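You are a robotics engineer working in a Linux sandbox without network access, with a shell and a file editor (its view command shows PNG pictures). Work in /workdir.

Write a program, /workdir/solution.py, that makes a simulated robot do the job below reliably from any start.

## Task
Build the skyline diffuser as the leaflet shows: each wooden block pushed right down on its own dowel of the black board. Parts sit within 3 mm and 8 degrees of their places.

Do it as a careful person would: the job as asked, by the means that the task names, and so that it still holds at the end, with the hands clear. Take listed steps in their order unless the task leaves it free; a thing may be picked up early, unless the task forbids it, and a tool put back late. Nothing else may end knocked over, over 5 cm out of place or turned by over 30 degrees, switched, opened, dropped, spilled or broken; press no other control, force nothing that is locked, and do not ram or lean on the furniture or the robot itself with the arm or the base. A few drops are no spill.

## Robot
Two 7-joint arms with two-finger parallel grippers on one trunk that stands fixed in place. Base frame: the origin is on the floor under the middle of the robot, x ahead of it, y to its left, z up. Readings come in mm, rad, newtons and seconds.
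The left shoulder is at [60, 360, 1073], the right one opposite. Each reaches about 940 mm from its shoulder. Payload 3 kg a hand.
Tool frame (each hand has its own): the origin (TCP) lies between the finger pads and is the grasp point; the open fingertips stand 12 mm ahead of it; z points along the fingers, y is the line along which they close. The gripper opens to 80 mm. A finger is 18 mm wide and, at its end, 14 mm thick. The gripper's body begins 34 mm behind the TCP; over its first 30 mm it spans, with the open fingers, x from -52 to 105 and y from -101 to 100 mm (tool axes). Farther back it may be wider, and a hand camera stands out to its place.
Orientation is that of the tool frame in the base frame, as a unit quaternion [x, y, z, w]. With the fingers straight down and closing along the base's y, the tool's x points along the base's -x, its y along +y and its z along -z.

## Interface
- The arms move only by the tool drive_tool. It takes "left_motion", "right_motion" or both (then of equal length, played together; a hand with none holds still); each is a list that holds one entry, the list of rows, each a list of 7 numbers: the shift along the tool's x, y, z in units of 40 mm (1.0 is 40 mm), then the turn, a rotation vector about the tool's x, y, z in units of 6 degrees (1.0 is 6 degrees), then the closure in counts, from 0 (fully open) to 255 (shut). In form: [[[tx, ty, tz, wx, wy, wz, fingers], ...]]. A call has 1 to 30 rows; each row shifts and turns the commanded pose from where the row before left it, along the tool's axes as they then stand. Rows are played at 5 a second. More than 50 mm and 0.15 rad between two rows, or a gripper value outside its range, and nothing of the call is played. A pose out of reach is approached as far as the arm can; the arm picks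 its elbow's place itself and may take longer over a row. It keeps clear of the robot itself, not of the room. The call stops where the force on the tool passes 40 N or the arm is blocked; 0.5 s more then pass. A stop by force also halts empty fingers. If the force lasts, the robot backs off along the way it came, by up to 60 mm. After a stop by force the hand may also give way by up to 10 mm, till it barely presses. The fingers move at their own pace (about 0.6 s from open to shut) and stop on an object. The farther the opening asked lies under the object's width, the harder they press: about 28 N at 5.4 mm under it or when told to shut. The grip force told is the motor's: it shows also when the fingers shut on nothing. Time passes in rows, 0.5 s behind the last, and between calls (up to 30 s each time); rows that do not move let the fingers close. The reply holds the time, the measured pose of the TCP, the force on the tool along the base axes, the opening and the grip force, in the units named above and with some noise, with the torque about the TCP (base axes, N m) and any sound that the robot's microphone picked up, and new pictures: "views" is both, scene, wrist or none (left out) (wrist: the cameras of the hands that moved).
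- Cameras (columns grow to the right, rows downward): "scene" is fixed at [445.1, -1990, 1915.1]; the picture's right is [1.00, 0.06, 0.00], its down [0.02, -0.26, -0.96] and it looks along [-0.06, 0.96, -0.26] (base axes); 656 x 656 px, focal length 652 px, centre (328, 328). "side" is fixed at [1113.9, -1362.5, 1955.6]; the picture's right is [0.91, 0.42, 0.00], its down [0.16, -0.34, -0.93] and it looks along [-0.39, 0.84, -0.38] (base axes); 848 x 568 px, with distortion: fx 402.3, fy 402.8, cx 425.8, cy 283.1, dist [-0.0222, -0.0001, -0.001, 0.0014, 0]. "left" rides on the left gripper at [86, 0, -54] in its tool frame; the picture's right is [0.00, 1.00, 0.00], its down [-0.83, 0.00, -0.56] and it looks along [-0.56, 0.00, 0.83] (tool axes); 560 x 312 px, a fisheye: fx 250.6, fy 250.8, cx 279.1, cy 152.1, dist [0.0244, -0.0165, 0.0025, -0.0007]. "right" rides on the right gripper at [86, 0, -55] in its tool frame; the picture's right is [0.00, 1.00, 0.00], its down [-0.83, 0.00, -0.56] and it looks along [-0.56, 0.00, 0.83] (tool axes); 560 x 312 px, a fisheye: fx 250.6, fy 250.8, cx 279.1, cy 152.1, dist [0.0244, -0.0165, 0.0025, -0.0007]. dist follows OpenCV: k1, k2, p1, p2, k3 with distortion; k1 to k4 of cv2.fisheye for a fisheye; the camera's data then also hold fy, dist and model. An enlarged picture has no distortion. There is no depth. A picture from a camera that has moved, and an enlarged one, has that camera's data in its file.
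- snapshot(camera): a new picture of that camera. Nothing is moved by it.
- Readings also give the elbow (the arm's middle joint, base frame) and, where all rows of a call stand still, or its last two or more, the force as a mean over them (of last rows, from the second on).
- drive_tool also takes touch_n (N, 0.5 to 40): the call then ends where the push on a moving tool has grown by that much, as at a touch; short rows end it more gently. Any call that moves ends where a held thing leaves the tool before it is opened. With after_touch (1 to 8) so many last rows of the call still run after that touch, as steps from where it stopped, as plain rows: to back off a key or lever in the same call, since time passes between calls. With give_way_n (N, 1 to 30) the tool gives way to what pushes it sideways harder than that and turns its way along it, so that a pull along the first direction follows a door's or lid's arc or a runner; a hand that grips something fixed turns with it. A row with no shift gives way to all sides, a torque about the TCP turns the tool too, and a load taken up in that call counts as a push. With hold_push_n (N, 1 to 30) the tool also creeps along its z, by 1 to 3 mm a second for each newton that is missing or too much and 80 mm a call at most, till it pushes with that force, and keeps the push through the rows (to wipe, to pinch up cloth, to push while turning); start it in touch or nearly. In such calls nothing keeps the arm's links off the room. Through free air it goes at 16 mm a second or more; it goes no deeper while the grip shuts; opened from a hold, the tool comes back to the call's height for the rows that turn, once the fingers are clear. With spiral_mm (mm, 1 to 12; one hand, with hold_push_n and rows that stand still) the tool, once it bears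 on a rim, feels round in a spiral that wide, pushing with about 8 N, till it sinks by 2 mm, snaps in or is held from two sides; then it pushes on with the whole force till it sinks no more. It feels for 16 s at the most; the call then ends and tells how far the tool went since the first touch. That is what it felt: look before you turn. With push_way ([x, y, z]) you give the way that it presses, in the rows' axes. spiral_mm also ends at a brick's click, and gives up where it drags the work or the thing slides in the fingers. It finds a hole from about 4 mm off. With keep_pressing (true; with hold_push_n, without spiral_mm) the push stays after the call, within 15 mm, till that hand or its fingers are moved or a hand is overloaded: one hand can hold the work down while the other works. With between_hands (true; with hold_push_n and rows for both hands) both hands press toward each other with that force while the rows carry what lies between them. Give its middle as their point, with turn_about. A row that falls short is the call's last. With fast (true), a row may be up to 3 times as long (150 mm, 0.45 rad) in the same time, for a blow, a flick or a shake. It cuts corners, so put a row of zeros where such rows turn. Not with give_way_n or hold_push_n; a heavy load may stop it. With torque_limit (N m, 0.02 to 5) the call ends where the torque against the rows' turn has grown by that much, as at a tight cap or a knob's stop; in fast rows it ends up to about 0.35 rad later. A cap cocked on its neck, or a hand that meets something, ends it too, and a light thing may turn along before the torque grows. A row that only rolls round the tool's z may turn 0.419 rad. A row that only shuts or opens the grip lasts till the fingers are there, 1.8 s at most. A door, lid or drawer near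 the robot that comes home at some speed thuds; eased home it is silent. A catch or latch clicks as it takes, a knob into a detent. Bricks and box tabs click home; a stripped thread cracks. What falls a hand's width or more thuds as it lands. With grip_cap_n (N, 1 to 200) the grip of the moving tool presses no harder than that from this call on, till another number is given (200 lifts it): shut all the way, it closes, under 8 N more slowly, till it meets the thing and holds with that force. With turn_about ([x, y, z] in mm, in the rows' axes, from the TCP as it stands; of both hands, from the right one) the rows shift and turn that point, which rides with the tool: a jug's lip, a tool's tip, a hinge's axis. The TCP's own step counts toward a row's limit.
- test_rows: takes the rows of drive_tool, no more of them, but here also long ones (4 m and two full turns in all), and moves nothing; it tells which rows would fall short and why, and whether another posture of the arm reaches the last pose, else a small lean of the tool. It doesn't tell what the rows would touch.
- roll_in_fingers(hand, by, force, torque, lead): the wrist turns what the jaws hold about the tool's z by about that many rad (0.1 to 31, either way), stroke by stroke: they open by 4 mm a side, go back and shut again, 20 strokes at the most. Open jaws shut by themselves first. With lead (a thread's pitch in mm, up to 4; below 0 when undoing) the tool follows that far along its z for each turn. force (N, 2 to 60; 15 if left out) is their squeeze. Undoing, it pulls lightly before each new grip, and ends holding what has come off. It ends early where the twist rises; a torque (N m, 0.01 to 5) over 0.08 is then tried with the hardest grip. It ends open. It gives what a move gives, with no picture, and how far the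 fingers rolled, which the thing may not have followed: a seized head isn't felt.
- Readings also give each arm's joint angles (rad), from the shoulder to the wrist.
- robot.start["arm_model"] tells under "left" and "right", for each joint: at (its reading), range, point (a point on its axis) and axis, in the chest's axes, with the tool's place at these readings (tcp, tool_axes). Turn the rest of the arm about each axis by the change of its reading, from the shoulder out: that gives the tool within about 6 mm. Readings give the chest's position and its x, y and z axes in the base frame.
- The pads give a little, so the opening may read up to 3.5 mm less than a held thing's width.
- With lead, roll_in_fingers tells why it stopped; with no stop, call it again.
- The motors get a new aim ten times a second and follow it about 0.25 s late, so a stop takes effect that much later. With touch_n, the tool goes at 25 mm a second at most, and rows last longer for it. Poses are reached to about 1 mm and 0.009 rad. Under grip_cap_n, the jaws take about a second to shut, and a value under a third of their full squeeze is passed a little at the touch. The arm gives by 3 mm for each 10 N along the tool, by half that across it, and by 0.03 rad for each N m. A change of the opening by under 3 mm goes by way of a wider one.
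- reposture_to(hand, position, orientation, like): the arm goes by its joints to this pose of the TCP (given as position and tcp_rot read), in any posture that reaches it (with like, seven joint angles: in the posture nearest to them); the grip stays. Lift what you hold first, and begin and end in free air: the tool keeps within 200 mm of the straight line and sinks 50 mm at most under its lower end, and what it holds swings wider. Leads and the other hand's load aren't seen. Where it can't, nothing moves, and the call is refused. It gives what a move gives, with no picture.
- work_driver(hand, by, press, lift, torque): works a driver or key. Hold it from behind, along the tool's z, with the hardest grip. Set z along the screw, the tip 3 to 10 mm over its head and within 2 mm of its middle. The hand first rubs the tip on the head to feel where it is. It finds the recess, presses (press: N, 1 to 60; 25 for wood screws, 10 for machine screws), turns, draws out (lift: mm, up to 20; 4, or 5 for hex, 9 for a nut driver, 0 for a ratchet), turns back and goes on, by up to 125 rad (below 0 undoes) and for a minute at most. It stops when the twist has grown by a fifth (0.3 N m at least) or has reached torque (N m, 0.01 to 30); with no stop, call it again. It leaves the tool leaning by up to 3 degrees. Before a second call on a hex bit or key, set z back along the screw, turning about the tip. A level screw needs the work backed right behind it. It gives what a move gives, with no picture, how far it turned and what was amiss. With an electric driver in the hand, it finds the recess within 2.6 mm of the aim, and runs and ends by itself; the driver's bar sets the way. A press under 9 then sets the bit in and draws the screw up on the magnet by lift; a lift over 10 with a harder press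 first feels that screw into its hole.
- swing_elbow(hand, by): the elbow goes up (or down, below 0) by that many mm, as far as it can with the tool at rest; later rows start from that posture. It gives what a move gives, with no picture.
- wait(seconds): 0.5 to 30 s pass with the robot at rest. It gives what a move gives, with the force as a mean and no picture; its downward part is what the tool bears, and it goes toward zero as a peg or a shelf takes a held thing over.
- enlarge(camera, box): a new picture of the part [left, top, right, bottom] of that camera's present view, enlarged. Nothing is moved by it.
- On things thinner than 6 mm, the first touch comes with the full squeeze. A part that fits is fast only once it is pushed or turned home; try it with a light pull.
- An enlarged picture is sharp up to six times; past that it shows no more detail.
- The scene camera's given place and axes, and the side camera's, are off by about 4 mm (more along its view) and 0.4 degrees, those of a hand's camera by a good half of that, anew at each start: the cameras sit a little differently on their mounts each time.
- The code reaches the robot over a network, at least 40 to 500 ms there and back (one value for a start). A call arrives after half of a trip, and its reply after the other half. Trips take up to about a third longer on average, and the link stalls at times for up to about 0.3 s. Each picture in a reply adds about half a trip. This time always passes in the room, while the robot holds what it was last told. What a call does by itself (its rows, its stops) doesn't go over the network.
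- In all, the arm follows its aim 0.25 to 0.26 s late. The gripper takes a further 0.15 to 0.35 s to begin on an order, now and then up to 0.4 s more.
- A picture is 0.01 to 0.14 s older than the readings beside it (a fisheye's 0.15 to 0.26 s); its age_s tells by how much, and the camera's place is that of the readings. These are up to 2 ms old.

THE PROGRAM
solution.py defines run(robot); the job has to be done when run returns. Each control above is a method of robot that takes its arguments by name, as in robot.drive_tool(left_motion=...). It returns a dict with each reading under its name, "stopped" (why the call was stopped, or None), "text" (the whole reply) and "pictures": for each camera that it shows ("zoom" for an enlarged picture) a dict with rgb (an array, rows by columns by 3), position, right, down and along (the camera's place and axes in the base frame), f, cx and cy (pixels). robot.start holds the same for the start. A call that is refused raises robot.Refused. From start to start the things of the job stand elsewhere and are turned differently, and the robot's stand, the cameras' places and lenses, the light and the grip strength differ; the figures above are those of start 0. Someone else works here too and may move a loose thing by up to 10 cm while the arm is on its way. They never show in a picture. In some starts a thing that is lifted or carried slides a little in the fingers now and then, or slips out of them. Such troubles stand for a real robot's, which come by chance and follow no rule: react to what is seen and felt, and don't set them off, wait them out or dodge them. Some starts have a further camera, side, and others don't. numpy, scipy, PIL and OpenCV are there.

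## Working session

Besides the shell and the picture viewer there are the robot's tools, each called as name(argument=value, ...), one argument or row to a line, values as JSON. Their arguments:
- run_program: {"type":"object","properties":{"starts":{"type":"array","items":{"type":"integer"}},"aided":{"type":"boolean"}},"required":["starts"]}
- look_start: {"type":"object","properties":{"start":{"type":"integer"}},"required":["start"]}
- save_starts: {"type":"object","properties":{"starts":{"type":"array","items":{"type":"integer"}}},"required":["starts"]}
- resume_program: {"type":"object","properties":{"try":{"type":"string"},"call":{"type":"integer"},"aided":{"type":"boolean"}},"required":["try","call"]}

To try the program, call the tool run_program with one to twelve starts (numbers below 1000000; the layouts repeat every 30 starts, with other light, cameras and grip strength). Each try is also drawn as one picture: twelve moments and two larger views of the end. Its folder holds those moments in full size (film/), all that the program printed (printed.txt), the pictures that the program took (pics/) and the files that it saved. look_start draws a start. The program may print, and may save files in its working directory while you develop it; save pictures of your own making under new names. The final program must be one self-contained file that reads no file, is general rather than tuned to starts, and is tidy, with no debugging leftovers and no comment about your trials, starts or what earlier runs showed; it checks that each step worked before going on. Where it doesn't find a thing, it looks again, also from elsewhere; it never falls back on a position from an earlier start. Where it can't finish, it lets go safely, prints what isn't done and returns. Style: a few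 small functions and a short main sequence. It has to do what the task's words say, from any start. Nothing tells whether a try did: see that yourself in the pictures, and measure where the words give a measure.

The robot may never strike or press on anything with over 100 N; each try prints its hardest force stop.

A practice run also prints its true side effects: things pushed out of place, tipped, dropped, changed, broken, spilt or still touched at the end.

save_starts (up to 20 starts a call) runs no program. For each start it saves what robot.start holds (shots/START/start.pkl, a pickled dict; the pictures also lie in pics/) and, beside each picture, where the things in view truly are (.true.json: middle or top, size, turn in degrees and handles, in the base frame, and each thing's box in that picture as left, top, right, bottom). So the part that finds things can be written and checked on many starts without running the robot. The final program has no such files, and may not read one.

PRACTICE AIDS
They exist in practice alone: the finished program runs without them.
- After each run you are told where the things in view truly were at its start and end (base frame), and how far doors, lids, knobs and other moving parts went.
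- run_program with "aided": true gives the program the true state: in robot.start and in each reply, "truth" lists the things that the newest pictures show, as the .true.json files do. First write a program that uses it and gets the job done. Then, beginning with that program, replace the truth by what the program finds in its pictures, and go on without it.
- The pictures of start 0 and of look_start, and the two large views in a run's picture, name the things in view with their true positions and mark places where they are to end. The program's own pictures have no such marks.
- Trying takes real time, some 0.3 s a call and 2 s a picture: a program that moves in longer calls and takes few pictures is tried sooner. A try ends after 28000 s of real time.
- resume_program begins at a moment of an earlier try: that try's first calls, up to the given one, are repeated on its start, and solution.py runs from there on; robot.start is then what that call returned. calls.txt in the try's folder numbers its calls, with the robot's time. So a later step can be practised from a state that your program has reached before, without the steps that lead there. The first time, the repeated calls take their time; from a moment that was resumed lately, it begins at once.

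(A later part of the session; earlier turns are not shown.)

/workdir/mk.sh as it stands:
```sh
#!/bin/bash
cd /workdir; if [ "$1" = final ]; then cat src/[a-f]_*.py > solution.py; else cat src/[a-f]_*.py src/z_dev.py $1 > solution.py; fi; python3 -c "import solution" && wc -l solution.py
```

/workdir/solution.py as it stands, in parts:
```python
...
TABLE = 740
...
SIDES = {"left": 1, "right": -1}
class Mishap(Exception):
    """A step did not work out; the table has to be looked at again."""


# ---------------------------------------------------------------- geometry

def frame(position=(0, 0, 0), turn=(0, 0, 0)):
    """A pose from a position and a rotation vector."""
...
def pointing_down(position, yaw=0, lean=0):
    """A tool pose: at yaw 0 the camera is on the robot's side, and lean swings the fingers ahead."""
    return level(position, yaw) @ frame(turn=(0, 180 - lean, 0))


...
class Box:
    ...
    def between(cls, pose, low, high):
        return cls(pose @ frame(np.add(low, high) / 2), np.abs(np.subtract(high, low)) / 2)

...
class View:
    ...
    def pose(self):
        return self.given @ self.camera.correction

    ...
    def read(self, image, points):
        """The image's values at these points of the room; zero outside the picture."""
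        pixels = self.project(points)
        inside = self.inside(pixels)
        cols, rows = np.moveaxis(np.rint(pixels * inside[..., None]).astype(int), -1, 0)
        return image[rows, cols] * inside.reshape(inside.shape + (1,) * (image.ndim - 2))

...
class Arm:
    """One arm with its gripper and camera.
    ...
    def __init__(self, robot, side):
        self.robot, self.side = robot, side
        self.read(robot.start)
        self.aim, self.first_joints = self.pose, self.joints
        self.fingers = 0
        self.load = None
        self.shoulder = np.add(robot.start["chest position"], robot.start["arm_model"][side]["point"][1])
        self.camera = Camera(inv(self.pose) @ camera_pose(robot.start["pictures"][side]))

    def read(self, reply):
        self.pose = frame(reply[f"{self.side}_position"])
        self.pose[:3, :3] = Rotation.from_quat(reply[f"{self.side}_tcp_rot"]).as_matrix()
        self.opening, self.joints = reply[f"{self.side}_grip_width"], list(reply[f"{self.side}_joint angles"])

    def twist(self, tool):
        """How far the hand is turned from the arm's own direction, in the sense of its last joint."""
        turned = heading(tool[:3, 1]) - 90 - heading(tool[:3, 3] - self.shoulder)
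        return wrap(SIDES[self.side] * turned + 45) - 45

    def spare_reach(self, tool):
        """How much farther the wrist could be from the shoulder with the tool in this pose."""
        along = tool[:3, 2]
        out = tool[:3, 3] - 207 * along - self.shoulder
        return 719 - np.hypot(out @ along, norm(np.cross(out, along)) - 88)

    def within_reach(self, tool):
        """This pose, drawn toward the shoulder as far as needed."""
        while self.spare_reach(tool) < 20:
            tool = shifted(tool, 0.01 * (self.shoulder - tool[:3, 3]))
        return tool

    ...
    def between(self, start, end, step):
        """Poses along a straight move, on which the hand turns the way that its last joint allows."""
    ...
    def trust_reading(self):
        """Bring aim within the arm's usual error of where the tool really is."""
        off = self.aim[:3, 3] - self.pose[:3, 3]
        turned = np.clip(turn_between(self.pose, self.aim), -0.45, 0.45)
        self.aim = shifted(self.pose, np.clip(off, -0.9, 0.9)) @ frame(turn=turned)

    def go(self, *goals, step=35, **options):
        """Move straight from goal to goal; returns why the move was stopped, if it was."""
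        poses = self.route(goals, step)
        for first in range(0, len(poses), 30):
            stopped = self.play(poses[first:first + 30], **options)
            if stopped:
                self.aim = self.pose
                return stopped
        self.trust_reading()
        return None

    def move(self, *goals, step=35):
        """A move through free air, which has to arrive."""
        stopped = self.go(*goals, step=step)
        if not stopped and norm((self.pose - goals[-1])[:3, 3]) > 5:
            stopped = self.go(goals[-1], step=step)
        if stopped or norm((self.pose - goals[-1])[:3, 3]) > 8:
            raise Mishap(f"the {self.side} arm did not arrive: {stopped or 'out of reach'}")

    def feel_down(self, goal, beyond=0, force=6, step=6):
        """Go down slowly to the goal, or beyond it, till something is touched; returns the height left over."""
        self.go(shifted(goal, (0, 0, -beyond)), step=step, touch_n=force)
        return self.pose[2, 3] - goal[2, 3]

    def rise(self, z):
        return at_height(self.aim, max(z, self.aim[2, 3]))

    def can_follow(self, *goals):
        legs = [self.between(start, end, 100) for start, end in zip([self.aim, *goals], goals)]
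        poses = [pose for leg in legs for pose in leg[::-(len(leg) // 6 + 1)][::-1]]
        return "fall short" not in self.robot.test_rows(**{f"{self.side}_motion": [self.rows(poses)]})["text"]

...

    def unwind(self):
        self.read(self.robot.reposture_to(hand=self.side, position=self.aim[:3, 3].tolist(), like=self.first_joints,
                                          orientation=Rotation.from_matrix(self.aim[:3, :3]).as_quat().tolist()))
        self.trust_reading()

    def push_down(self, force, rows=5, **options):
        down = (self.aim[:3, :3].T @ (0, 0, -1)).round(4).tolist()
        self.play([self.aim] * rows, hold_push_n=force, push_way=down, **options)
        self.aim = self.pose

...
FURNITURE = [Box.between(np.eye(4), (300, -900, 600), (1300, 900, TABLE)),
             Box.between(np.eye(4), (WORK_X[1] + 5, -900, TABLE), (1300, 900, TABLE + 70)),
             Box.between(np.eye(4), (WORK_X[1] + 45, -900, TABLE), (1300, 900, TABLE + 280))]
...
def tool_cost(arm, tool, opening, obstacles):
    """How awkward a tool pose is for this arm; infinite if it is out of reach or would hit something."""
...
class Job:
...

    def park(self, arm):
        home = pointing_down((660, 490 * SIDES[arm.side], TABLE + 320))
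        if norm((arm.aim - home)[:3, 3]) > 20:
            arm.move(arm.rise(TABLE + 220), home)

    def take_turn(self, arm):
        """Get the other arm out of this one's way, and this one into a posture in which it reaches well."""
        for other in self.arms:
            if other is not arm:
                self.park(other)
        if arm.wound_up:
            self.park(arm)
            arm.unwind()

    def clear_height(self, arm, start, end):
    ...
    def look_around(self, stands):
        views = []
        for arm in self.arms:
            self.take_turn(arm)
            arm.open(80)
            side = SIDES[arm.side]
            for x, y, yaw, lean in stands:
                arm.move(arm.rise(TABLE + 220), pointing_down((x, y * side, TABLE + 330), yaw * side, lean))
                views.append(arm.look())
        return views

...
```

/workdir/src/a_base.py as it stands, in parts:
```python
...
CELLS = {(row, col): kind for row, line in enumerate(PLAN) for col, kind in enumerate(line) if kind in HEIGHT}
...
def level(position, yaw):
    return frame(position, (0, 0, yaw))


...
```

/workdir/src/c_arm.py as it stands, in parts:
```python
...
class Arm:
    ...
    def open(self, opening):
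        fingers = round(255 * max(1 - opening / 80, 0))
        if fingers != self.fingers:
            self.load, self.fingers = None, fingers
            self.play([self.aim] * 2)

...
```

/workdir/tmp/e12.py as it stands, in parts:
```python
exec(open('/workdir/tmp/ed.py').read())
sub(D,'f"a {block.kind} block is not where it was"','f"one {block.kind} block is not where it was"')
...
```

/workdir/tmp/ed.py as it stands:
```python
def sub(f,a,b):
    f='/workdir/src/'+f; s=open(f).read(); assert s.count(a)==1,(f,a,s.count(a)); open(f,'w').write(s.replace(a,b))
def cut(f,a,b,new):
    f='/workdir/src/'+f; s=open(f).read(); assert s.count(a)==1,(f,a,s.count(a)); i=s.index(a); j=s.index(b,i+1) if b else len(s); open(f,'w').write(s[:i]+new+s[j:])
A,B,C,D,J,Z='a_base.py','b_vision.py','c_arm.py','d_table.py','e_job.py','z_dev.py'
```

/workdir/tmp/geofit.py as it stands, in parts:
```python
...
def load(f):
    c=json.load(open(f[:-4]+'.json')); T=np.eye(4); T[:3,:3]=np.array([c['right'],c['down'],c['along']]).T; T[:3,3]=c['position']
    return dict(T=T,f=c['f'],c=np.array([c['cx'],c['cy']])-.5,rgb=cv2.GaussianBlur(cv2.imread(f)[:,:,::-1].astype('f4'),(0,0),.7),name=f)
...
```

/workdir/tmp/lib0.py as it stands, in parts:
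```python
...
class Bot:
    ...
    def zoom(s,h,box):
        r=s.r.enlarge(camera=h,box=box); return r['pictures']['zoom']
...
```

resume_program(
  try="019_start145",
  call=264,
)

```text
start 145: the program ran to its end; ended at 563 s after 6 calls; force stops 0; side effects: none; picture: runs/020_start145/film.png
truly, at the start (base frame, mm): dowel board middle [810.0, 114.0, 760.0], turned -87.0 degrees; cream block middle [773.0, 287.0, 760.0], turned -90.0 degrees; cream block middle [773.0, -67.0, 760.0], turned -90.0 degrees; cream block middle [773.0, 431.0, 760.0], turned -90.0 degrees; cream block middle [773.0, -211.0, 760.0], turned -90.0 degrees; orange block middle [773.0, -139.0, 772.0], turned -90.0 degrees; orange block middle [773.0, 359.0, 772.0], turned -90.0 degrees; orange block middle [773.0, -283.0, 772.0], turned -90.0 degrees; brown block middle [642.0, 512.0, 780.0], turned -25.0 degrees; brown block middle [847.0, 287.0, 785.0], turned -90.0 degrees; brown block middle [847.0, -67.0, 785.0], turned -90.0 degrees; brown block middle [847.0, 431.0, 785.0], turned -90.0 degrees; teal block middle [847.0, -211.0, 797.0], turned -90.0 degrees; teal block middle [847.0, -139.0, 797.0], turned -90.0 degrees; teal block middle [847.0, 359.0, 797.0], turned -90.0 degrees; teal block middle [847.0, -283.0, 797.0], turned -90.0 degrees
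truly, at the end (base frame, mm): dowel board middle [664.0, 115.0, 760.0], turned -88.0 degrees; cream block middle [642.0, 134.0, 780.0], turned -87.0 degrees; cream block middle [602.0, 91.0, 780.0], turned -88.0 degrees; cream block middle [682.0, 178.0, 780.0], turned -87.0 degrees; cream block middle [729.0, 55.0, 780.0], turned -88.0 degrees; orange block middle [683.0, 136.0, 792.0], turned -87.0 degrees; orange block middle [646.0, 51.0, 792.0], turned -178.0 degrees; orange block middle [727.0, 96.0, 792.0], turned 1.0 degrees; brown block middle [642.0, 512.0, 780.0], turned -25.0 degrees; brown block middle [847.0, 287.0, 785.0], turned -90.0 degrees; brown block middle [847.0, -67.0, 785.0], turned -90.0 degrees; brown block middle [847.0, 431.0, 785.0], turned -90.0 degrees; teal block middle [847.0, -211.0, 797.0], turned -90.0 degrees; teal block middle [847.0, -139.0, 797.0], turned -90.0 degrees; teal block middle [847.0, 359.0, 797.0], turned -90.0 degrees; teal block middle [847.0, -283.0, 797.0], turned -90.0 degrees
['stopped', 'text', 't', 'left_position', 'left_tcp_rot', 'left_force', 'left_torque', 'left_grip_width', 'left_gripper_force', 'left_joint angles', 'left_elbow', 'right_position', 'right_tcp_rot', 'right_force', 'right_torque', 'right_grip_width', 'right_gripper_force', 'right_joint angles', 'right_elbow', 'chest position', 'chest axes', '0.98 times; it has an f, cx and cy of its own', 'pictures', 'arm_model']
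[[-2.86234, 2.86234], [-1.72788, 1.72788], [-2.86234, 2.86234], [0.10472, 3.03687], [-2.86234, 2.86234], [-0.57596, 3.12414], [-3.64774, 2.07694]]
begin [645.2  41.  891.9] z [-0.02  0.82 -0.57] y [1.   0.04 0.02] j [ 0.79  1.06 -0.15  0.98 -0.56  1.78 -0.78] twist -59
risen [644.9  40.7 959.9] z [-0.02  0.82 -0.57] y [1.   0.04 0.02] j [ 0.8   0.97 -0.16  0.97 -0.58  1.86 -0.83] twist -59
20 left hand would fall short: row 4, 5, 6, 7, 8, 9, 10, 11, 12, 13, 16 (row 4: the arm is stretched; short by 9.0 mm and 0.087 rad; another posture of the arm reaches the last pose)
None
after [659.4  48.5 975.6] z [-0.19  0.7  -0.68] y [0.96 0.28 0.02] j [ 0.7   1.22 -0.17  0.43 -0.4   2.12 -0.8 ] twist -46
None
after2 [658.7  50.1 977. ] z [-0.2   0.69 -0.69] y [0.96 0.29 0.01] j [ 0.69  1.2  -0.18  0.46 -0.38  2.11 -0.79] twist -46
left hand would fall short: row 1, 2, 3, 4, 5, 6, 7, 8, 9, 10 (row 1: the arm is stretched; short by 8.0 mm and 0.087 rad; another posture of the arm reaches the last pose)
```

```bash
cd /workdir; python3 - <<'E'
import json,glob,numpy as np
fs=sorted(glob.glob('runs/018_start128/pics/*zoom.json'),key=lambda f:int(f.split('/')[-1].split('_')[0]))
calls=[l.split() for l in open('runs/018_start128/calls.txt')]
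en=[c for c in calls if c[-1]=='enlarge']
print(len(fs),len(en))
prev=0
for f,c in zip(fs,en):
    d=json.load(open(f)); p=d['position']
    if p[2]>1100 or prev>1100: print(c[0],c[1],np.round(p).astype(int),np.round(d['along'],2),np.round(d['right'],2))
    prev=p[2]
E
awk '{print $1,$2,$4}' runs/018_start128/calls.txt | sed -n '235,290p' | tr '\n' ';'
```

```text
98 98
5 9.5 [ 653   91 1134] [ 0.49 -0.   -0.87] [ 0.  1. -0.]
7 12.0 [ 655  293 1132] [ 0.49 -0.   -0.87] [ 0.  1. -0.]
9 14.7 [ 653  489 1131] [ 0.49 -0.   -0.87] [ 0.  1. -0.]
12 19.9 [ 653  -89 1132] [ 0.49  0.   -0.87] [0. 1. 0.]
14 22.5 [ 654 -290 1130] [ 0.49  0.   -0.87] [-0.  1.  0.]
16 25.0 [ 655 -491 1132] [ 0.49  0.   -0.87] [-0.  1.  0.]
30 76.4 [620 100 953] [ 0.23 -0.51 -0.83] [ 0.91  0.42 -0.  ]
48 116.7 [ 655   93 1134] [ 0.48  0.   -0.87] [-0.  1. -0.]
50 119.3 [ 655  288 1132] [ 0.48  0.   -0.88] [-0.  1. -0.]
52 121.8 [ 656  489 1133] [ 0.48  0.   -0.88] [0. 1. 0.]
55 127.2 [ 656  -92 1132] [ 0.48 -0.   -0.88] [ 0.  1. -0.]
57 129.8 [ 655 -292 1132] [ 0.48 -0.   -0.88] [ 0.  1. -0.]
59 132.3 [ 652 -489 1133] [ 0.48 -0.   -0.88] [-0.  1. -0.]
64 164.3 [676 204 917] [ 0.71  0.03 -0.7 ] [-0.01  1.    0.04]
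300 617.0 [ 654   90 1133] [ 0.49 -0.   -0.87] [0. 1. 0.]
302 619.5 [ 655  290 1130] [ 0.49 -0.   -0.87] [0. 1. 0.]
304 622.1 [ 655  491 1131] [ 0.49  0.   -0.87] [0. 1. 0.]
308 629.6 [ 654  -88 1130] [ 0.49 -0.01 -0.87] [-0.    1.   -0.01]
310 632.3 [ 654 -290 1135] [ 0.49 -0.01 -0.87] [-0.    1.   -0.01]
312 635.5 [ 655 -490 1130] [ 0.49 -0.   -0.87] [-0.    1.   -0.01]
321 658.3 [847 208 996] [ 0.35  0.   -0.94] [-0. -1. -0.]
235 490.2 drive_tool;236 492.0 drive_tool;237 494.4 drive_tool;238 495.7 drive_tool;239 496.8 drive_tool;240 497.1 enlarge;241 498.6 test_rows;242 499.9 drive_tool;243 504.1 drive_tool;244 504.3 enlarge;245 505.6 drive_tool;246 509.0 drive_tool;247 509.2 enlarge;248 510.9 drive_tool;249 515.9 drive_tool;250 516.1 enlarge;251 518.4 drive_tool;252 519.8 drive_tool;253 524.2 drive_tool;254 525.9 drive_tool;255 528.1 drive_tool;256 529.5 drive_tool;257 530.6 drive_tool;258 530.8 enlarge;259 536.3 drive_tool;260 536.6 test_rows;261 537.9 drive_tool;262 543.0 drive_tool;263 543.3 enlarge;264 544.6 drive_tool;265 547.8 drive_tool;266 548.0 enlarge;267 549.9 drive_tool;268 553.9 drive_tool;269 554.1 enlarge;270 556.2 drive_tool;271 557.5 drive_tool;272 563.0 drive_tool;273 564.7 drive_tool;274 566.8 drive_tool;275 568.1 drive_tool;276 569.3 drive_tool;277 569.5 enlarge;278 578.5 drive_tool;279 578.7 test_rows;280 580.2 drive_tool;281 584.8 drive_tool;282 585.0 enlarge;283 586.3 drive_tool;284 591.6 drive_tool;285 591.8 enlarge;286 594.2 drive_tool;287 596.7 drive_tool;288 597.7 drive_tool;289 600.0 drive_tool;290 600.2 enlarge;
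```

```bash
cd /workdir; awk '{print $1,$2,$4}' runs/018_start128/calls.txt | sed -n '286,300p' | tr '\n' ';'; python3 - <<'E'
import json,glob,numpy as np
fs=sorted(glob.glob('runs/018_start128/pics/*zoom.json'),key=lambda f:int(f.split('/')[-1].split('_')[0]))
calls=[l.split() for l in open('runs/018_start128/calls.txt')]
en=[c for c in calls if c[-1]=='enlarge']
print()
for f,c in zip(fs,en):
    d=json.load(open(f)); p=d['position']
    if 275<int(c[0])<301: print(f.split('/')[-1],c[0],c[1],np.round(p).astype(int),np.round(d['along'],2),np.round(d['right'],2))
E
cat src/[a-e]_*.py > solution.py; cat >> solution.py <<'E'

def run(robot):
    np.set_printoptions(precision=2, suppress=True, linewidth=170)
    r = robot.wait(seconds=0.5)
    arm = Arm.__new__(Arm); arm.robot, arm.side = robot, 'left'; arm.read(r); arm.aim = arm.pose; arm.fingers = 255; arm.load = None
    arm.shoulder = np.array([60, 360, 1073.])
    def show(tag): print(tag, arm.pose[:3, 3], 'z', arm.pose[:3, 2], 'y', arm.pose[:3, 1], 'j', np.array(arm.joints), 'twist %.0f' % arm.twist(arm.pose), 'spare %.0f' % arm.spare_reach(arm.pose), arm.opening)
    show('begin')
E
```

```text
286 594.2 drive_tool;287 596.7 drive_tool;288 597.7 drive_tool;289 600.0 drive_tool;290 600.2 enlarge;291 601.9 drive_tool;292 604.6 drive_tool;293 606.7 drive_tool;294 608.0 drive_tool;295 610.0 drive_tool;296 611.3 drive_tool;297 612.2 drive_tool;298 614.0 drive_tool;299 616.8 drive_tool;300 617.0 enlarge;
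316_zoom.json 277 569.5 [592  33 921] [ 0.69 -0.06 -0.72] [ 0.06  1.   -0.02]
322_zoom.json 282 585.0 [750 201 887] [ 1.    0.04 -0.02] [-0.04  1.   -0.  ]
325_zoom.json 285 591.8 [745 205 779] [ 1.    0.02 -0.02] [-0.02  1.   -0.  ]
330_zoom.json 290 600.2 [746 205 843] [ 1.    0.03 -0.02] [-0.03  1.    0.  ]
341_zoom.json 300 617.0 [ 654   90 1133] [ 0.49 -0.   -0.87] [0. 1. 0.]
```

resume_program(
  try="018_start128",
  call=288,
)

```text
start 128: the program ran to its end; ended at 599 s after 1 calls; force stops 0; side effects: sky long is still touched; picture: runs/021_start128/film.png
truly, at the start (base frame, mm): dowel board middle [839.0, 4.0, 760.0], turned -5.0 degrees; cream block middle [773.0, 207.0, 760.0], turned -89.0 degrees; cream block middle [773.0, -167.0, 760.0], turned -90.0 degrees; cream block middle [772.0, 351.0, 760.0], turned -89.0 degrees; cream block middle [773.0, -311.0, 760.0], turned -90.0 degrees; orange block middle [773.0, -239.0, 772.0], turned -90.0 degrees; orange block middle [772.0, 279.0, 772.0], turned -89.0 degrees; orange block middle [773.0, -383.0, 772.0], turned -90.0 degrees; brown block middle [665.0, 407.0, 780.0], turned 173.0 degrees; brown block middle [847.0, 208.0, 785.0], turned -89.0 degrees; brown block middle [847.0, -167.0, 785.0], turned -90.0 degrees; brown block middle [846.0, 352.0, 785.0], turned -89.0 degrees; teal block middle [847.0, -311.0, 797.0], turned -90.0 degrees; teal block middle [847.0, -239.0, 797.0], turned -90.0 degrees; teal block middle [846.0, 280.0, 797.0], turned -89.0 degrees; teal block middle [847.0, -383.0, 797.0], turned -90.0 degrees
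truly, at the end (base frame, mm): dowel board middle [665.0, 7.0, 760.0], turned -4.0 degrees; cream block middle [605.0, 32.0, 780.0], turned -95.0 degrees; cream block middle [643.0, -12.0, 780.0], turned -94.0 degrees; cream block middle [732.0, 65.0, 780.0], turned -94.0 degrees; cream block middle [682.0, -56.0, 780.0], turned -94.0 degrees; orange block middle [690.0, 68.0, 792.0], turned -93.0 degrees; orange block middle [646.0, 30.0, 792.0], turned -93.0 degrees; orange block middle [726.0, -18.0, 792.0], turned -4.0 degrees; brown block middle [649.0, 71.0, 805.0], turned 176.0 degrees; brown block middle [726.0, 219.0, 849.0], turned -88.0 degrees; brown block middle [687.0, 27.0, 805.0], turned -93.0 degrees; brown block middle [602.0, -9.0, 805.0], turned 176.0 degrees; teal block middle [847.0, -311.0, 797.0], turned -90.0 degrees; teal block middle [847.0, -240.0, 797.0], turned -89.0 degrees; teal block middle [846.0, 280.0, 797.0], turned -89.0 degrees; teal block middle [847.0, -383.0, 797.0], turned -90.0 degrees
begin [717.  219.2 881.1] z [ 0.82  0.02 -0.57] y [-0.02  1.   -0.  ] j [ 0.9   0.81 -0.71  2.18  0.   -0.57  0.61] twist 13 spare 245 39.6
```

```bash
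cd /workdir; cp -r src tmp/src_v2; python3 - <<'E'
exec(open('tmp/ed.py').read())
sub(A,'''    """A step did not work out; the table has to be looked at again."""
''','''    """A step did not work out; the table has to be looked at again."""


class OutOfReach(Mishap):
    """An arm could not follow its way, though nothing stopped it."""
''')
sub(C,'''        self.aim, self.first_joints = self.pose, self.joints
''','''        self.aim, self.first_joints = self.pose, self.joints
        self.home = pointing_down((660, 490 * SIDES[side], TABLE + 320))
''')
sub(C,'''    def within_reach(self, tool):
        """This pose, drawn toward the shoulder as far as needed."""
        while self.spare_reach(tool) < 20:''','''    def within_reach(self, tool, spare=20):
        """This pose, drawn toward the shoulder until so much reach is to spare."""
        while self.spare_reach(tool) < spare:''')
sub(C,'''        if stopped or norm((self.pose - goals[-1])[:3, 3]) > 8:
            raise Mishap(f"the {self.side} arm did not arrive: {stopped or 'out of reach'}")
''','''        if stopped:
            raise Mishap(f"the {self.side} arm was stopped: {stopped}")
        if norm((self.pose - goals[-1])[:3, 3]) > 8:
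            raise OutOfReach(f"the {self.side} arm could not follow its way")

    def roam(self, goal):
        """Move the empty hand above all things; where the straight way is out of reach, drawn in or by way of home."""
        high = self.rise(TABLE + 220)
        stretched = min(map(self.spare_reach, self.between(high, goal, 35))) < 10
        try:
            self.move(high, self.within_reach(high, 120) if stretched else high, goal)
        except OutOfReach:
            self.go(self.within_reach(self.rise(TABLE + 320), 60))
            self.unwind()
            self.move(goal)

    def park(self):
        if norm((self.aim - self.home)[:3, 3]) > 20:
            self.roam(self.home)
''')
cut(C,'    def unwind(self):','    def push_down','''    def unwind(self):
        """Go home by the joints, into the posture that is nearest to the first one."""
        self.read(self.robot.reposture_to(hand=self.side, position=self.home[:3, 3].tolist(), like=self.first_joints,
                                          orientation=Rotation.from_matrix(self.home[:3, :3]).as_quat().tolist()))
        self.aim = self.home
        self.trust_reading()

''')
cut(J,'    def park(self, arm):','    def take_turn','')
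sub(J,'self.park(other)','other.park()')
sub(J,'''            self.park(arm)
            arm.unwind()''','''            arm.park()
            arm.unwind()''')
sub(J,'''            self.park(arm)

    def give_up''','''            arm.park()

    def give_up''')
sub(J,'arm.move(arm.rise(TABLE + 220), pointing_down((x, y * side, TABLE + 330), yaw * side, lean))','arm.roam(pointing_down((x, y * side, TABLE + 330), yaw * side, lean))')
E
cat src/[a-e]_*.py > solution.py; cat >> solution.py <<'E'

def run(robot):
    np.set_printoptions(precision=2, suppress=True, linewidth=170)
    job = Job(robot); rng = np.random.default_rng(int(robot.start['left_position'][0]))
    unw = Arm.unwind; count = [0]
    def counted(a): count[0] += 1; unw(a)
    Arm.unwind = counted
    tally = {}
    for arm in job.arms:
        job.take_turn(arm); arm.park(); n = 0
        while n < 32:
            side = SIDES[arm.side]
            lean = rng.choice([-55, -55, -45, -35, 35, 45, 55])
            tool = pointing_down((rng.uniform(560, 860), side * rng.uniform(-150, 550), TABLE + 220), rng.uniform(-180, 180), lean)
            tight = arm.spare_reach(tool) < 45 or n % 3 == 0
            if not tight or not np.isfinite(tool_cost(arm, tool, 50, FURNITURE)): continue
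            job.take_turn(arm)
            if not arm.can_follow(tool): continue
            try: arm.move(tool)
            except Mishap as m: print('setup', m)
            n += 1; before = count[0]; j = np.array(arm.joints)
            goal = arm.home if n % 2 else pointing_down((735, 90 * side, TABLE + 330), 0, -5)
            st = min(map(arm.spare_reach, arm.between(arm.aim, goal, 35))) < 10
            try: arm.roam(goal); res = 'ok'
            except (Mishap, robot.Refused) as m: res = str(m)
            key = (res, bool(st), count[0] - before); tally[key] = tally.get(key, 0) + 1
            if res != 'ok' or count[0] > before: print(arm.side, key, tool[:3, 3].round(), tool[:3, 2], 'twist %.0f' % arm.twist(tool), j)
            arm.park()
    print(tally)
E
python3 -c "import solution"
```

```text
(no output)
```

resume_program(
  try="019_start145",
  call=1,
)

```text
start 145: the program crashed; ended at 1 s after 0 calls; force stops 0; side effects: none; picture: runs/022_start145/film.png
truly, at the start (base frame, mm): dowel board middle [810.0, 114.0, 760.0], turned -87.0 degrees; cream block middle [773.0, 287.0, 760.0], turned -90.0 degrees; cream block middle [773.0, -67.0, 760.0], turned -90.0 degrees; cream block middle [773.0, 431.0, 760.0], turned -90.0 degrees; cream block middle [773.0, -211.0, 760.0], turned -90.0 degrees; orange block middle [773.0, -139.0, 772.0], turned -90.0 degrees; orange block middle [773.0, 359.0, 772.0], turned -90.0 degrees; orange block middle [773.0, -283.0, 772.0], turned -90.0 degrees; brown block middle [642.0, 512.0, 780.0], turned -25.0 degrees; brown block middle [847.0, 287.0, 785.0], turned -90.0 degrees; brown block middle [847.0, -67.0, 785.0], turned -90.0 degrees; brown block middle [847.0,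 431.0, 785.0], turned -90.0 degrees; teal block middle [847.0, -211.0, 797.0], turned -90.0 degrees; teal block middle [847.0, -139.0, 797.0], turned -90.0 degrees; teal block middle [847.0, 359.0, 797.0], turned -90.0 degrees; teal block middle [847.0, -283.0, 797.0], turned -90.0 degrees
truly, at the end (base frame, mm): dowel board middle [810.0, 114.0, 760.0], turned -87.0 degrees; cream block middle [773.0, 287.0, 760.0], turned -90.0 degrees; cream block middle [773.0, -67.0, 760.0], turned -90.0 degrees; cream block middle [773.0, 431.0, 760.0], turned -90.0 degrees; cream block middle [773.0, -211.0, 760.0], turned -90.0 degrees; orange block middle [773.0, -139.0, 772.0], turned -90.0 degrees; orange block middle [773.0, 359.0, 772.0], turned -90.0 degrees; orange block middle [773.0, -283.0, 772.0], turned -90.0 degrees; brown block middle [642.0, 512.0, 780.0], turned -25.0 degrees; brown block middle [847.0, 287.0, 785.0], turned -90.0 degrees; brown block middle [847.0, -67.0, 785.0], turned -90.0 degrees; brown block middle [847.0, 431.0, 785.0], turned -90.0 degrees; teal block middle [847.0, -211.0, 797.0], turned -90.0 degrees; teal block middle [847.0, -139.0, 797.0], turned -90.0 degrees; teal block middle [847.0, 359.0, 797.0], turned -90.0 degrees; teal block middle [847.0, -283.0, 797.0], turned -90.0 degrees
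Traceback (most recent call last):
  File "solution.py", line 1391, in run
    job = Job(robot); rng = np.random.default_rng(int(robot.start['left_position'][0]))
  File "solution.py", line 1109, in __init__
    self.arms = [Arm(robot, side) for side in SIDES]
                 ~~~^^^^^^^^^^^^^
  File "solution.py", line 618, in __init__
    self.camera = Camera(inv(self.pose) @ camera_pose(robot.start["pictures"][side]))
                                                      ~~~~~~~~~~~~~~~~~~~~~~~^^^^^^
KeyError: 'left'
```

```bash
cd /workdir; python3 - <<'E'
s=open('solution.py').read()
s=s.replace("    job = Job(robot); rng","    robot.start['pictures'] = {k: dict(position=[0,0,0], right=[1,0,0], down=[0,1,0], along=[0,0,1]) for k in SIDES}\n    job = Job(robot); rng")
open('solution.py','w').write(s)
E
sed -n '/^def run(robot):$/,$p' solution.py | tail -n 32 | sed -n '/^def run/,$p' > tmp/t_roam.py; wc -l tmp/t_roam.py
```

```text
29 tmp/t_roam.py
```

resume_program(
  try="019_start145",
  call=1,
)

```text
start 145: the program ran to its end; ended at 787 s after 248 calls; force stops 0; side effects: none; picture: runs/023_start145/film.png
truly, at the start (base frame, mm): dowel board middle [810.0, 114.0, 760.0], turned -87.0 degrees; cream block middle [773.0, 287.0, 760.0], turned -90.0 degrees; cream block middle [773.0, -67.0, 760.0], turned -90.0 degrees; cream block middle [773.0, 431.0, 760.0], turned -90.0 degrees; cream block middle [773.0, -211.0, 760.0], turned -90.0 degrees; orange block middle [773.0, -139.0, 772.0], turned -90.0 degrees; orange block middle [773.0, 359.0, 772.0], turned -90.0 degrees; orange block middle [773.0, -283.0, 772.0], turned -90.0 degrees; brown block middle [642.0, 512.0, 780.0], turned -25.0 degrees; brown block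 middle [847.0, 287.0, 785.0], turned -90.0 degrees; brown block middle [847.0, -67.0, 785.0], turned -90.0 degrees; brown block middle [847.0, 431.0, 785.0], turned -90.0 degrees; teal block middle [847.0, -211.0, 797.0], turned -90.0 degrees; teal block middle [847.0, -139.0, 797.0], turned -90.0 degrees; teal block middle [847.0, 359.0, 797.0], turned -90.0 degrees; teal block middle [847.0, -283.0, 797.0], turned -90.0 degrees
truly, at the end (base frame, mm): dowel board middle [810.0, 114.0, 760.0], turned -87.0 degrees; cream block middle [773.0, 287.0, 760.0], turned -90.0 degrees; cream block middle [773.0, -67.0, 760.0], turned -90.0 degrees; cream block middle [773.0, 431.0, 760.0], turned -90.0 degrees; cream block middle [773.0, -211.0, 760.0], turned -90.0 degrees; orange block middle [773.0, -139.0, 772.0], turned -90.0 degrees; orange block middle [773.0, 359.0, 772.0], turned -90.0 degrees; orange block middle [773.0, -283.0, 772.0], turned -90.0 degrees; brown block middle [642.0, 512.0, 780.0], turned -25.0 degrees; brown block middle [847.0, 287.0, 785.0], turned -90.0 degrees; brown block middle [847.0, -67.0, 785.0], turned -90.0 degrees; brown block middle [847.0, 431.0, 785.0], turned -90.0 degrees; teal block middle [847.0, -211.0, 797.0], turned -90.0 degrees; teal block middle [847.0, -139.0, 797.0], turned -90.0 degrees; teal block middle [847.0, 359.0, 797.0], turned -90.0 degrees; teal block middle [847.0, -283.0, 797.0], turned -90.0 degrees
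left ('ok', True, 1) [851. 180. 960.] [ 0.47  0.67 -0.57] twist -112 [ 0.5   0.94 -0.19  1.11 -0.93  1.08 -1.32]
right ('ok', True, 1) [839.  37. 960.] [ 0.7  -0.13 -0.71] twist -143 [ 0.74  1.02 -0.38  1.04 -0.41  0.56 -2.04]
{('ok', False, 0): 56, ('ok', True, 1): 2, ('ok', True, 0): 6}
```

```bash
cd /workdir; ./mk.sh; cat tmp/dig.py | head -30
```

```text
1489 solution.py
import sys,re
# digest of mishaps: dig.py RUN [context lines]
run=sys.argv[1]; n=int(sys.argv[2]) if len(sys.argv)>2 else 3
L=open(f'/workdir/runs/{run}/log.txt').read().split('\n')
def items(l): return set(re.findall(r'\w+ \[-?\d+, -?\d+, -?\d+\] y-?\d+ t\d+',l))
def pos(s): return [int(x) for x in re.findall(r'-?\d+',s)]
prev=items(L[0]); trip=last=''
for i,l in enumerate(L):
    if l.startswith('TRIP'): trip=l
    if l.startswith('MISHAP'):
        print('---',i,re.sub(r' pick.*','',trip) if trip!=last else ''); last=trip
        for x in L[i-n:i+1]: print(re.sub(r'; the commanded.*| j\[[^]]*\]|STOP stopped in','',x)[:150])
        if 'TRUE' in L[i+1]:
            cur=items(L[i+1]); new=[c for c in cur if not any(c.split()[0]==p.split()[0] and max(abs(a-b) for a,b in zip(pos(c),pos(p)))<3 for p in prev)]
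            print('  ',re.search(r'TRUE.*worst [\d.]+',L[i+1])[0],'NEW',new); prev=cur
    if l.startswith(('EXAMINED','REPOST','cpu','Traceback')): print(i,l[:200])
print('trips',sum(l.startswith('TRIP') for l in L))
```

run_program(
  starts=[145,128],
)

```text
start 145: the program ran to its end; ended at 982 s after 474 calls; force stops 1, the hardest at 40 N; side effects: none; picture: runs/024_start145/film.png
truly, at the start (base frame, mm): dowel board middle [810.0, 114.0, 760.0], turned -87.0 degrees; cream block middle [773.0, 287.0, 760.0], turned -90.0 degrees; cream block middle [773.0, -67.0, 760.0], turned -90.0 degrees; cream block middle [773.0, 431.0, 760.0], turned -90.0 degrees; cream block middle [773.0, -211.0, 760.0], turned -90.0 degrees; orange block middle [773.0, -139.0, 772.0], turned -90.0 degrees; orange block middle [773.0, 359.0, 772.0], turned -90.0 degrees; orange block middle [773.0, -283.0, 772.0], turned -90.0 degrees; brown block middle [642.0, 512.0, 780.0], turned -25.0 degrees; brown block middle [847.0, 287.0, 785.0], turned -90.0 degrees; brown block middle [847.0, -67.0, 785.0], turned -90.0 degrees; brown block middle [847.0, 431.0, 785.0], turned -90.0 degrees; teal block middle [847.0, -211.0, 797.0], turned -90.0 degrees; teal block middle [847.0, -139.0, 797.0], turned -90.0 degrees; teal block middle [847.0, 359.0, 797.0], turned -90.0 degrees; teal block middle [847.0, -283.0, 797.0], turned -90.0 degrees
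truly, at the end (base frame, mm): dowel board middle [664.0, 114.0, 760.0], turned -87.0 degrees; cream block middle [642.0, 134.0, 780.0], turned -86.0 degrees; cream block middle [603.0, 91.0, 780.0], turned -86.0 degrees; cream block middle [682.0, 177.0, 780.0], turned -87.0 degrees; cream block middle [729.0, 55.0, 780.0], turned -87.0 degrees; orange block middle [684.0, 136.0, 792.0], turned 2.0 degrees; orange block middle [727.0, 97.0, 792.0], turned -178.0 degrees; orange block middle [646.0, 51.0, 792.0], turned -87.0 degrees; brown block middle [640.0, 176.0, 805.0], turned 2.0 degrees; brown block middle [605.0, 49.0, 805.0], turned 3.0 degrees; brown block middle [686.0, 95.0, 805.0], turned -88.0 degrees; brown block middle [725.0, 138.0, 805.0], turned -177.0 degrees; teal block middle [644.0, 92.0, 817.0], turned -87.0 degrees; teal block middle [601.0, 132.0, 817.0], turned -86.0 degrees; teal block middle [723.0, 180.0, 817.0], turned -177.0 degrees; teal block middle [688.0, 53.0, 817.0], turned 3.0 degrees
Looking again, since a block slipped out of the fingers.
Looking again, since a block slipped out of the fingers.
Looking again, since a block slipped out of the fingers.
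All blocks are down on their dowels.
END None

start 128: the program ran to its end; ended at 825 s after 397 calls; force stops 0; side effects: none; picture: runs/024_start128/film.png
truly, at the start (base frame, mm): dowel board middle [839.0, 4.0, 760.0], turned -5.0 degrees; cream block middle [773.0, 207.0, 760.0], turned -89.0 degrees; cream block middle [773.0, -167.0, 760.0], turned -90.0 degrees; cream block middle [772.0, 351.0, 760.0], turned -89.0 degrees; cream block middle [773.0, -311.0, 760.0], turned -90.0 degrees; orange block middle [773.0, -239.0, 772.0], turned -90.0 degrees; orange block middle [772.0, 279.0, 772.0], turned -89.0 degrees; orange block middle [773.0, -383.0, 772.0], turned -90.0 degrees; brown block middle [665.0, 407.0, 780.0], turned 173.0 degrees; brown block middle [847.0, 208.0, 785.0], turned -89.0 degrees; brown block middle [847.0, -167.0, 785.0], turned -90.0 degrees; brown block middle [846.0, 352.0, 785.0], turned -89.0 degrees; teal block middle [847.0, -311.0, 797.0], turned -90.0 degrees; teal block middle [847.0, -239.0, 797.0], turned -90.0 degrees; teal block middle [846.0, 280.0, 797.0], turned -89.0 degrees; teal block middle [847.0, -383.0, 797.0], turned -90.0 degrees
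truly, at the end (base frame, mm): dowel board middle [667.0, 8.0, 760.0], turned -4.0 degrees; cream block middle [606.0, 33.0, 780.0], turned -95.0 degrees; cream block middle [645.0, -11.0, 780.0], turned -96.0 degrees; cream block middle [733.0, 65.0, 780.0], turned -94.0 degrees; cream block middle [683.0, -56.0, 780.0], turned 176.0 degrees; orange block middle [647.0, 30.0, 792.0], turned -95.0 degrees; orange block middle [692.0, 69.0, 792.0], turned -95.0 degrees; orange block middle [727.0, -18.0, 792.0], turned -94.0 degrees; brown block middle [650.0, 71.0, 805.0], turned 176.0 degrees; brown block middle [689.0, 27.0, 805.0], turned -95.0 degrees; brown block middle [724.0, -59.0, 805.0], turned -5.0 degrees; brown block middle [603.0, -8.0, 805.0], turned 176.0 degrees; teal block middle [686.0, -15.0, 817.0], turned -4.0 degrees; teal block middle [730.0, 24.0, 817.0], turned -93.0 degrees; teal block middle [609.0, 75.0, 817.0], turned -94.0 degrees; teal block middle [641.0, -53.0, 817.0], turned -94.0 degrees
All blocks are down on their dowels.
END None
```

```bash
cd /workdir; python3 tmp/dig.py 024_start145 3; L=runs/024_start145/log.txt; grep -n "STOP" $L | grep -v touch | cut -c1-220; n=$(grep -n "STOP" $L | grep -v "touch" | head -1 | cut -d: -f1); sed -n "$((n-14)),$((n+6))p" $L | cut -c1-230; grep -n "TRIP" runs/024_start128/log.txt | sed -n '8,14p' | cut -c1-220
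```

```text
--- 184 TRIP right cream [ 773.8 -212.   760.3] y0.3 t0.8 -> (0, 3) cost 17
  close True [ 773.2 -211.9  760.4] y0.0 t0.8 share 0.99 own 0.83 plain 0.00
   c151 340.1 r [773.5, -212.7, 773.6] F[0.4, 0.1, 0.7] w39.5 g40.4   
   c152 342.3 r [753.6, -161.6, 841.6] F[-1.3, 1.9, -0.9] w0.0 g32.3   row 8 (right hand): the held thing left the tool
MISHAP a block slipped out of the fingers
213 EXAMINED cream [ 771.2 -214.9  759. ] y-0.6 t0.7 -> 12 ('cream', '[ 771.  -214.8  760.2] y90.6 t0.5', array([0., 0., 1.]))
--- 349 TRIP left brown [850.7 285.2 784.3] y92.4 t1.2 -> (1, 2) cost 29
  close True [847.5 287.3 785.4] y90.9 t1.2 share 0.95 own 0.94 plain 0.06
   c282 593.0 l [848.9, 286.3, 823.5] F[0.7, -0.2, 0.0] w39.5 g40.6   
   c283 595.5 l [809.8, 253.3, 940.1] F[0.3, -1.1, 0.6] w0.0 g27.8   row 9 (left hand): the held thing left the tool
MISHAP a block slipped out of the fingers
378 EXAMINED brown [834.4 287.5 783.7] y91.2 t1.1 -> 7 ('brown', '[833.5 287.1 785.7] y90.5 t0.2', array([ 0., -0.,  1.]))
--- 413 TRIP left brown [848.6 431.6 785.2] y0.5 t0.2 -> (0, 1) cost 25
  close True [847.5 431.8 785.2] y-0.1 t0.2 share 1.00 own 1.00 plain 0.00
   c334 695.7 l [847.1, 433.0, 819.6] F[0.1, -0.3, 0.2] w39.4 g40.9   
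   c335 698.2 l [825.6, 399.7, 943.8] F[-0.3, -1.7, 0.1] w0.1 g20.6   row 9 (left hand): the held thing left the tool
MISHAP a block slipped out of the fingers
441 EXAMINED brown [845.7 430.9 785. ] y90.6 t0.0 -> 6 ('brown', '[845.6 429.8 785.7] y-89.0 t0.0', array([ 0., -0.,  1.]))
587 cpu 114 peak MB 230
trips 20
184:   c152 342.3 r [753.6, -161.6, 841.6] F[-1.3, 1.9, -0.9] w0.0 g32.3 j[0.2 0.7 0.1]  STOP stopped in row 8 (right hand): the held thing left the tool; the commanded pose is now the 
233:   c192 421.3 r [730.4, 53.3, 791.7] F[0.3, -0.7, 0.1] w50.4 g0.2 j[0.6 1.1 0. ]  STOP stopped in row 1 (right hand): the force on the tool passed its limit at 40 N (the reading 
349:   c283 595.5 l [809.8, 253.3, 940.1] F[0.3, -1.1, 0.6] w0.0 g27.8 j[0.2 0.7 0. ]  STOP stopped in row 9 (left hand): the held thing left the tool; the commanded pose is now the  
413:   c335 698.2 l [825.6, 399.7, 943.8] F[-0.3, -1.7, 0.1] w0.1 g20.6 j[ 0.1  0.9 -0.2]  STOP stopped in row 9 (left hand): the held thing left the tool; the commanded pose is now the  
   c140 321.2 r [651.0, -264.1, 806.3] F[-1.0, 0.6, -0.8] w39.5 g40.9 j[ 0.2  0.5 -0.1]   
   c141 322.6 r [651.2, -264.4, 798.3] F[0.1, -0.4, -0.2] w39.5 g41.1 j[ 0.2  0.6 -0.1] {'touch_n': 6}  
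   c142 324.5 r [651.2, -264.8, 788.4] F[-0.3, 0.1, 0.1] w39.5 g41.1 j[ 0.2  0.6 -0.1] {'touch_n': 4} STOP stopped in row 6 (right hand): touch; the commanded pose now l 
   c143 326.1 r [651.1, -265.2, 788.3] F[0.6, 0.7, 1.1] w49.5 g0.0 j[ 0.2  0.6 -0.1]   
   c144 327.9 r [651.2, -265.9, 882.2] F[-0.2, -0.2, -0.5] w49.5 g0.2 j[ 0.1  0.4 -0. ]   
TRIP right cream [ 773.8 -212.   760.3] y0.3 t0.8 -> (0, 3) cost 17 pick [ 773.7 -211.9  773.3] y-179.7 t10.7 put [729.9  53.7 793. ] y-177.2 t10.0 cpu 67
   c146 330.6 r [771.8, -211.6, 882.3] F[0.4, -0.5, -0.3] w49.5 g0.0 j[0.1 0.7 0.1]   
   c147 look #38 r
  close True [ 773.5 -212.5  760.3] y0.2 t0.8 share 0.98 own 1.00 plain 0.00
   c148 332.4 r [772.8, -212.1, 882.6] F[-0.9, 0.2, -0.2] w49.5 g0.1 j[0.1 0.7 0.1]   
   c149 337.7 r [773.6, -212.8, 773.7] F[-0.4, -0.6, 0.2] w49.5 g0.1 j[0.2 0.9 0.1] {'touch_n': 6}  
   c150 look #39 r
  close True [ 773.2 -211.9  760.4] y0.0 t0.8 share 0.99 own 0.83 plain 0.00
   c151 340.1 r [773.5, -212.7, 773.6] F[0.4, 0.1, 0.7] w39.5 g40.4 j[0.2 0.9 0.1]   
   c152 342.3 r [753.6, -161.6, 841.6] F[-1.3, 1.9, -0.9] w0.0 g32.3 j[0.2 0.7 0.1]  STOP stopped in row 8 (right hand): the held thing left the tool; the commanded pose is now the 
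MISHAP a block slipped out of the fingers
   c153 343.3 l [663.1, 490.1, 1061.0] F[-0.1, 0.1, -0.5] w44.3 g0.1 j[ 0.2  0.2 -0.4]   
   c154 344.7 r [754.0, -163.9, 841.7] F[0.8, 0.2, -0.6] w9.8 g0.0 j[0.2 0.7 0.1]   
   c155 346.6 r [753.5, -164.3, 960.3] F[0.5, 0.0, -0.1] w9.8 g0.0 j[0.2 0.6 0.1]   
   c156 349.8 r [659.6, -488.8, 1060.9] F[-0.1, 0.1, -0.9] w9.8 g0.1 j[-0.2  0.2 -0. ]   
   c157 351.4 l [663.1, 489.8, 1061.1] F[0.4, -0.1, 0.1] w79.9 g0.0 j[ 0.2  0.2 -0.4]   
233:TRIP right teal [ 846.1 -238.9  798.2] y-0.7 t0.3 -> [680.  225.  792.5] y30.0 t0.0 cost 11 pick [ 845.9 -238.9  842.7] y179.3 t30.3 put [680. 225. 837.] y-150.0 t30.0 cpu 81
251:TRIP right orange [ 772.4 -239.1  773.3] y90.0 t0.4 -> (1, 1) cost 13 pick [ 772.3 -239.2  795.8] y-180.0 t9.7 put [646.8  29.3 815. ] y175.6 t10.0 cpu 82
273:TRIP right brown [ 847.3 -167.6  785.3] y1.0 t0.6 -> (3, 3) cost 12 pick [ 847.3 -167.2  817.3] y-178.8 t19.9 put [723.9 -59.8 837. ] y-94.2 t20.0 cpu 84
306:TRIP left brown [665.3 406.6 780.7] y85.7 t1.4 -> (0, 1) cost 7 pick [666.1 406.4 815.6] y175.7 t1.4 put [649.8  70.7 840. ] y175.7 t0.0 cpu 86
331:TRIP left brown [845.3 352.6 785.5] y2.8 t1.0 -> (2, 0) cost 17 pick [844.8 352.4 817.5] y-87.2 t1.0 put [603.1  -8.4 837. ] y176.4 t0.0 cpu 87
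354:TRIP left teal [848.  281.6 798. ] y91.4 t1.1 -> [680.  505.  792.5] y90.0 t0.0 cost 5 pick [848.  280.8 842.5] y-178.8 t10.1 put [680. 505. 837.] y180.0 t10.0 cpu 91
372:TRIP left brown [852.4 203.4 780.8] y90.6 t0.8 -> (1, 2) cost 15 pick [852.4 204.  815.8] y-179.3 t10.0 put [689.2  27.7 840. ] y176.4 t10.0 cpu 92
```

```bash
cd /workdir; L=runs/024_start145/log.txt; sed -n '214,238p' $L | sed 's/ j\[[^]]*\]//' | cut -c1-210; sed -n '190,232p' runs/024_start128/log.txt | grep -E "TRIP|board" | cut -c1-200; grep -E "^SURVEY" runs/024_start128/log.txt | tail -1 | cut -c1-700
```

```text
EXAMINED cream [ 771.2 -214.9  759. ] y-0.6 t0.7 -> 12 ('cream', '[ 771.  -214.8  760.2] y90.6 t0.5', array([0., 0., 1.]))
TRIP right cream [ 771.  -214.8  760.2] y90.6 t0.5 -> (0, 3) cost 17 pick [ 771.1 -214.7  773.2] y-179.3 t9.7 put [728.9  55.3 793. ] y-177.2 t10.0 cpu 75
   c179 393.0 r [762.7, -330.3, 934.3] F[-0.4, 0.0, 0.1] w49.9 g0.1   
   c180 397.0 r [770.9, -213.9, 879.5] F[-0.2, 0.3, 1.0] w49.9 g0.0   
   c181 look #49 r
  close True [ 771.6 -214.9  760.3] y90.3 t0.5 share 0.92 own 1.00 plain 0.00
   c182 398.8 r [772.1, -213.0, 879.8] F[0.1, 0.0, -0.6] w49.9 g0.0   
   c183 404.0 r [772.6, -214.2, 772.4] F[0.0, 0.6, -0.5] w49.9 g0.1 {'touch_n': 6}  
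   c184 look #50 r
  close True [ 771.7 -214.7  760.6] y90.1 t0.5 share 0.97 own 0.83 plain 0.00
   c185 406.4 r [772.6, -214.3, 772.4] F[0.5, 0.3, 1.0] w39.5 g41.5   
   c186 410.6 r [641.8, 114.1, 836.8] F[-0.5, -0.7, -0.3] w39.5 g41.2   
   c187 look #51 r
  held [ 2.8 -1.  10.9] change [-0.1 -1.  -0.5] [-0.3  0.8  0.1] share 0.96
  board [663.9 112.9 740. ] y2.8 t0.0 share 0.94 moved [ 0.3 -1.6]
   c188 413.5 r [728.7, 56.6, 837.3] F[0.5, 0.1, -0.1] w39.5 g40.8   
   c189 415.4 r [729.5, 54.0, 810.7] F[0.8, 0.3, -0.1] w39.5 g40.8 {'touch_n': 6}  
   c190 417.8 r [729.8, 54.6, 792.4] F[1.0, 1.3, -0.5] w39.5 g41.0 {'touch_n': 8} STOP stopped in row 8 (right hand): touch; the commanded pose now l 
   c191 419.5 r [730.3, 54.9, 792.2] F[-6.3, -4.4, 15.3] w39.5 g41.6 {'hold_push_n': 15}  
   c192 421.3 r [730.4, 53.3, 791.7] F[0.3, -0.7, 0.1] w50.4 g0.2  STOP stopped in row 1 (right hand): the force on the tool passed its limit at 40 N (the reading 
   c193 423.1 r [730.5, 53.3, 880.5] F[-0.8, -0.5, 0.1] w44.3 g0.0   
   c194 look #52 r
  seated? (0, 3) True
TRIP right orange [ 651.  -265.8  767.5] y0.0 t0.0 -> (2, 3) cost 3 pick [ 651.  -265.8  787. ] y-180.0 t0.0 put [646.3  49.7 812. ] y-177.2 t0.0 cpu 77
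   c196 426.5 r [730.6, 53.3, 880.5] F[-0.6, -0.4, 0.1] w49.6 g0.0   
  board [667.5   8.1 740. ] y86.4 t0.0 share 0.89 moved [1.1 0.1]
TRIP right orange [ 772.1 -383.5  773.1] y0.1 t0.3 -> (2, 3) cost 8 pick [ 772.1 -383.4  792.6] y-179.9 t10.1 put [728.4 -16.4 812. ] y176.4 t10.0 cpu 77
  board [665.9   7.  740. ] y85.6 t0.0 share 1.00 moved [-1.6 -1.1]
SURVEY board [666.6   7.7 740. ] y85.8 t0.0 15 + 0 teal [ 846.2 -383.9  798.2] y0.1 t0.2; teal [ 846.1 -312.1  798. ] y0.0 t0.2; teal [ 846.3 -240.2  797.7] y-0.1 t0.3; teal [847.2 282.  796.6] y90.4 t1.1; brown [ 847.1 -167.7  783.5] y-0.6 t0.6; brown [845.4 353.4 785.6] y2.4 t1.0; brown [662.5 407.1 781. ] y84.3 t1.4; brown [849.3 211.2 780.3] y92.2 t0.8; orange [772.4 279.9 773.4] y90.6 t0.5; orange [ 772.1 -384.   773.6] y0.1 t0.3; orange [ 772.7 -239.7  772.1] y90.1 t0.4; cream [772.7 208.  760. ] y1.8 t1.2; cream [ 772.9 -167.6  759.3] y89.8 t2.6; cream [770.8 351.7 760.8] y0.6 t0.2; cream [ 779.2 -311.6  759.4] y0.6 t1.2
```

```bash
cd /workdir; cat > tmp/t_resume.py <<'E'

_job_init = Job.__init__
def _primed(job, robot):
    robot.start['pictures'] = {k: robot.snapshot(camera=k)['pictures'][k] for k in SIDES}
    _job_init(job, robot)
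    job.table.board = level((664, 115, TABLE), 2)
    job.table.seated = {c for c in CELLS if CELLS[c] == 'cream'} | {(1, 1), (0, 2)}
    job.arms[0].fingers = 112; job.arms[1].fingers = 112
    job.setbacks = 1
Job.__init__ = _primed
E
./mk.sh tmp/t_resume.py
```

```text
1499 solution.py
```

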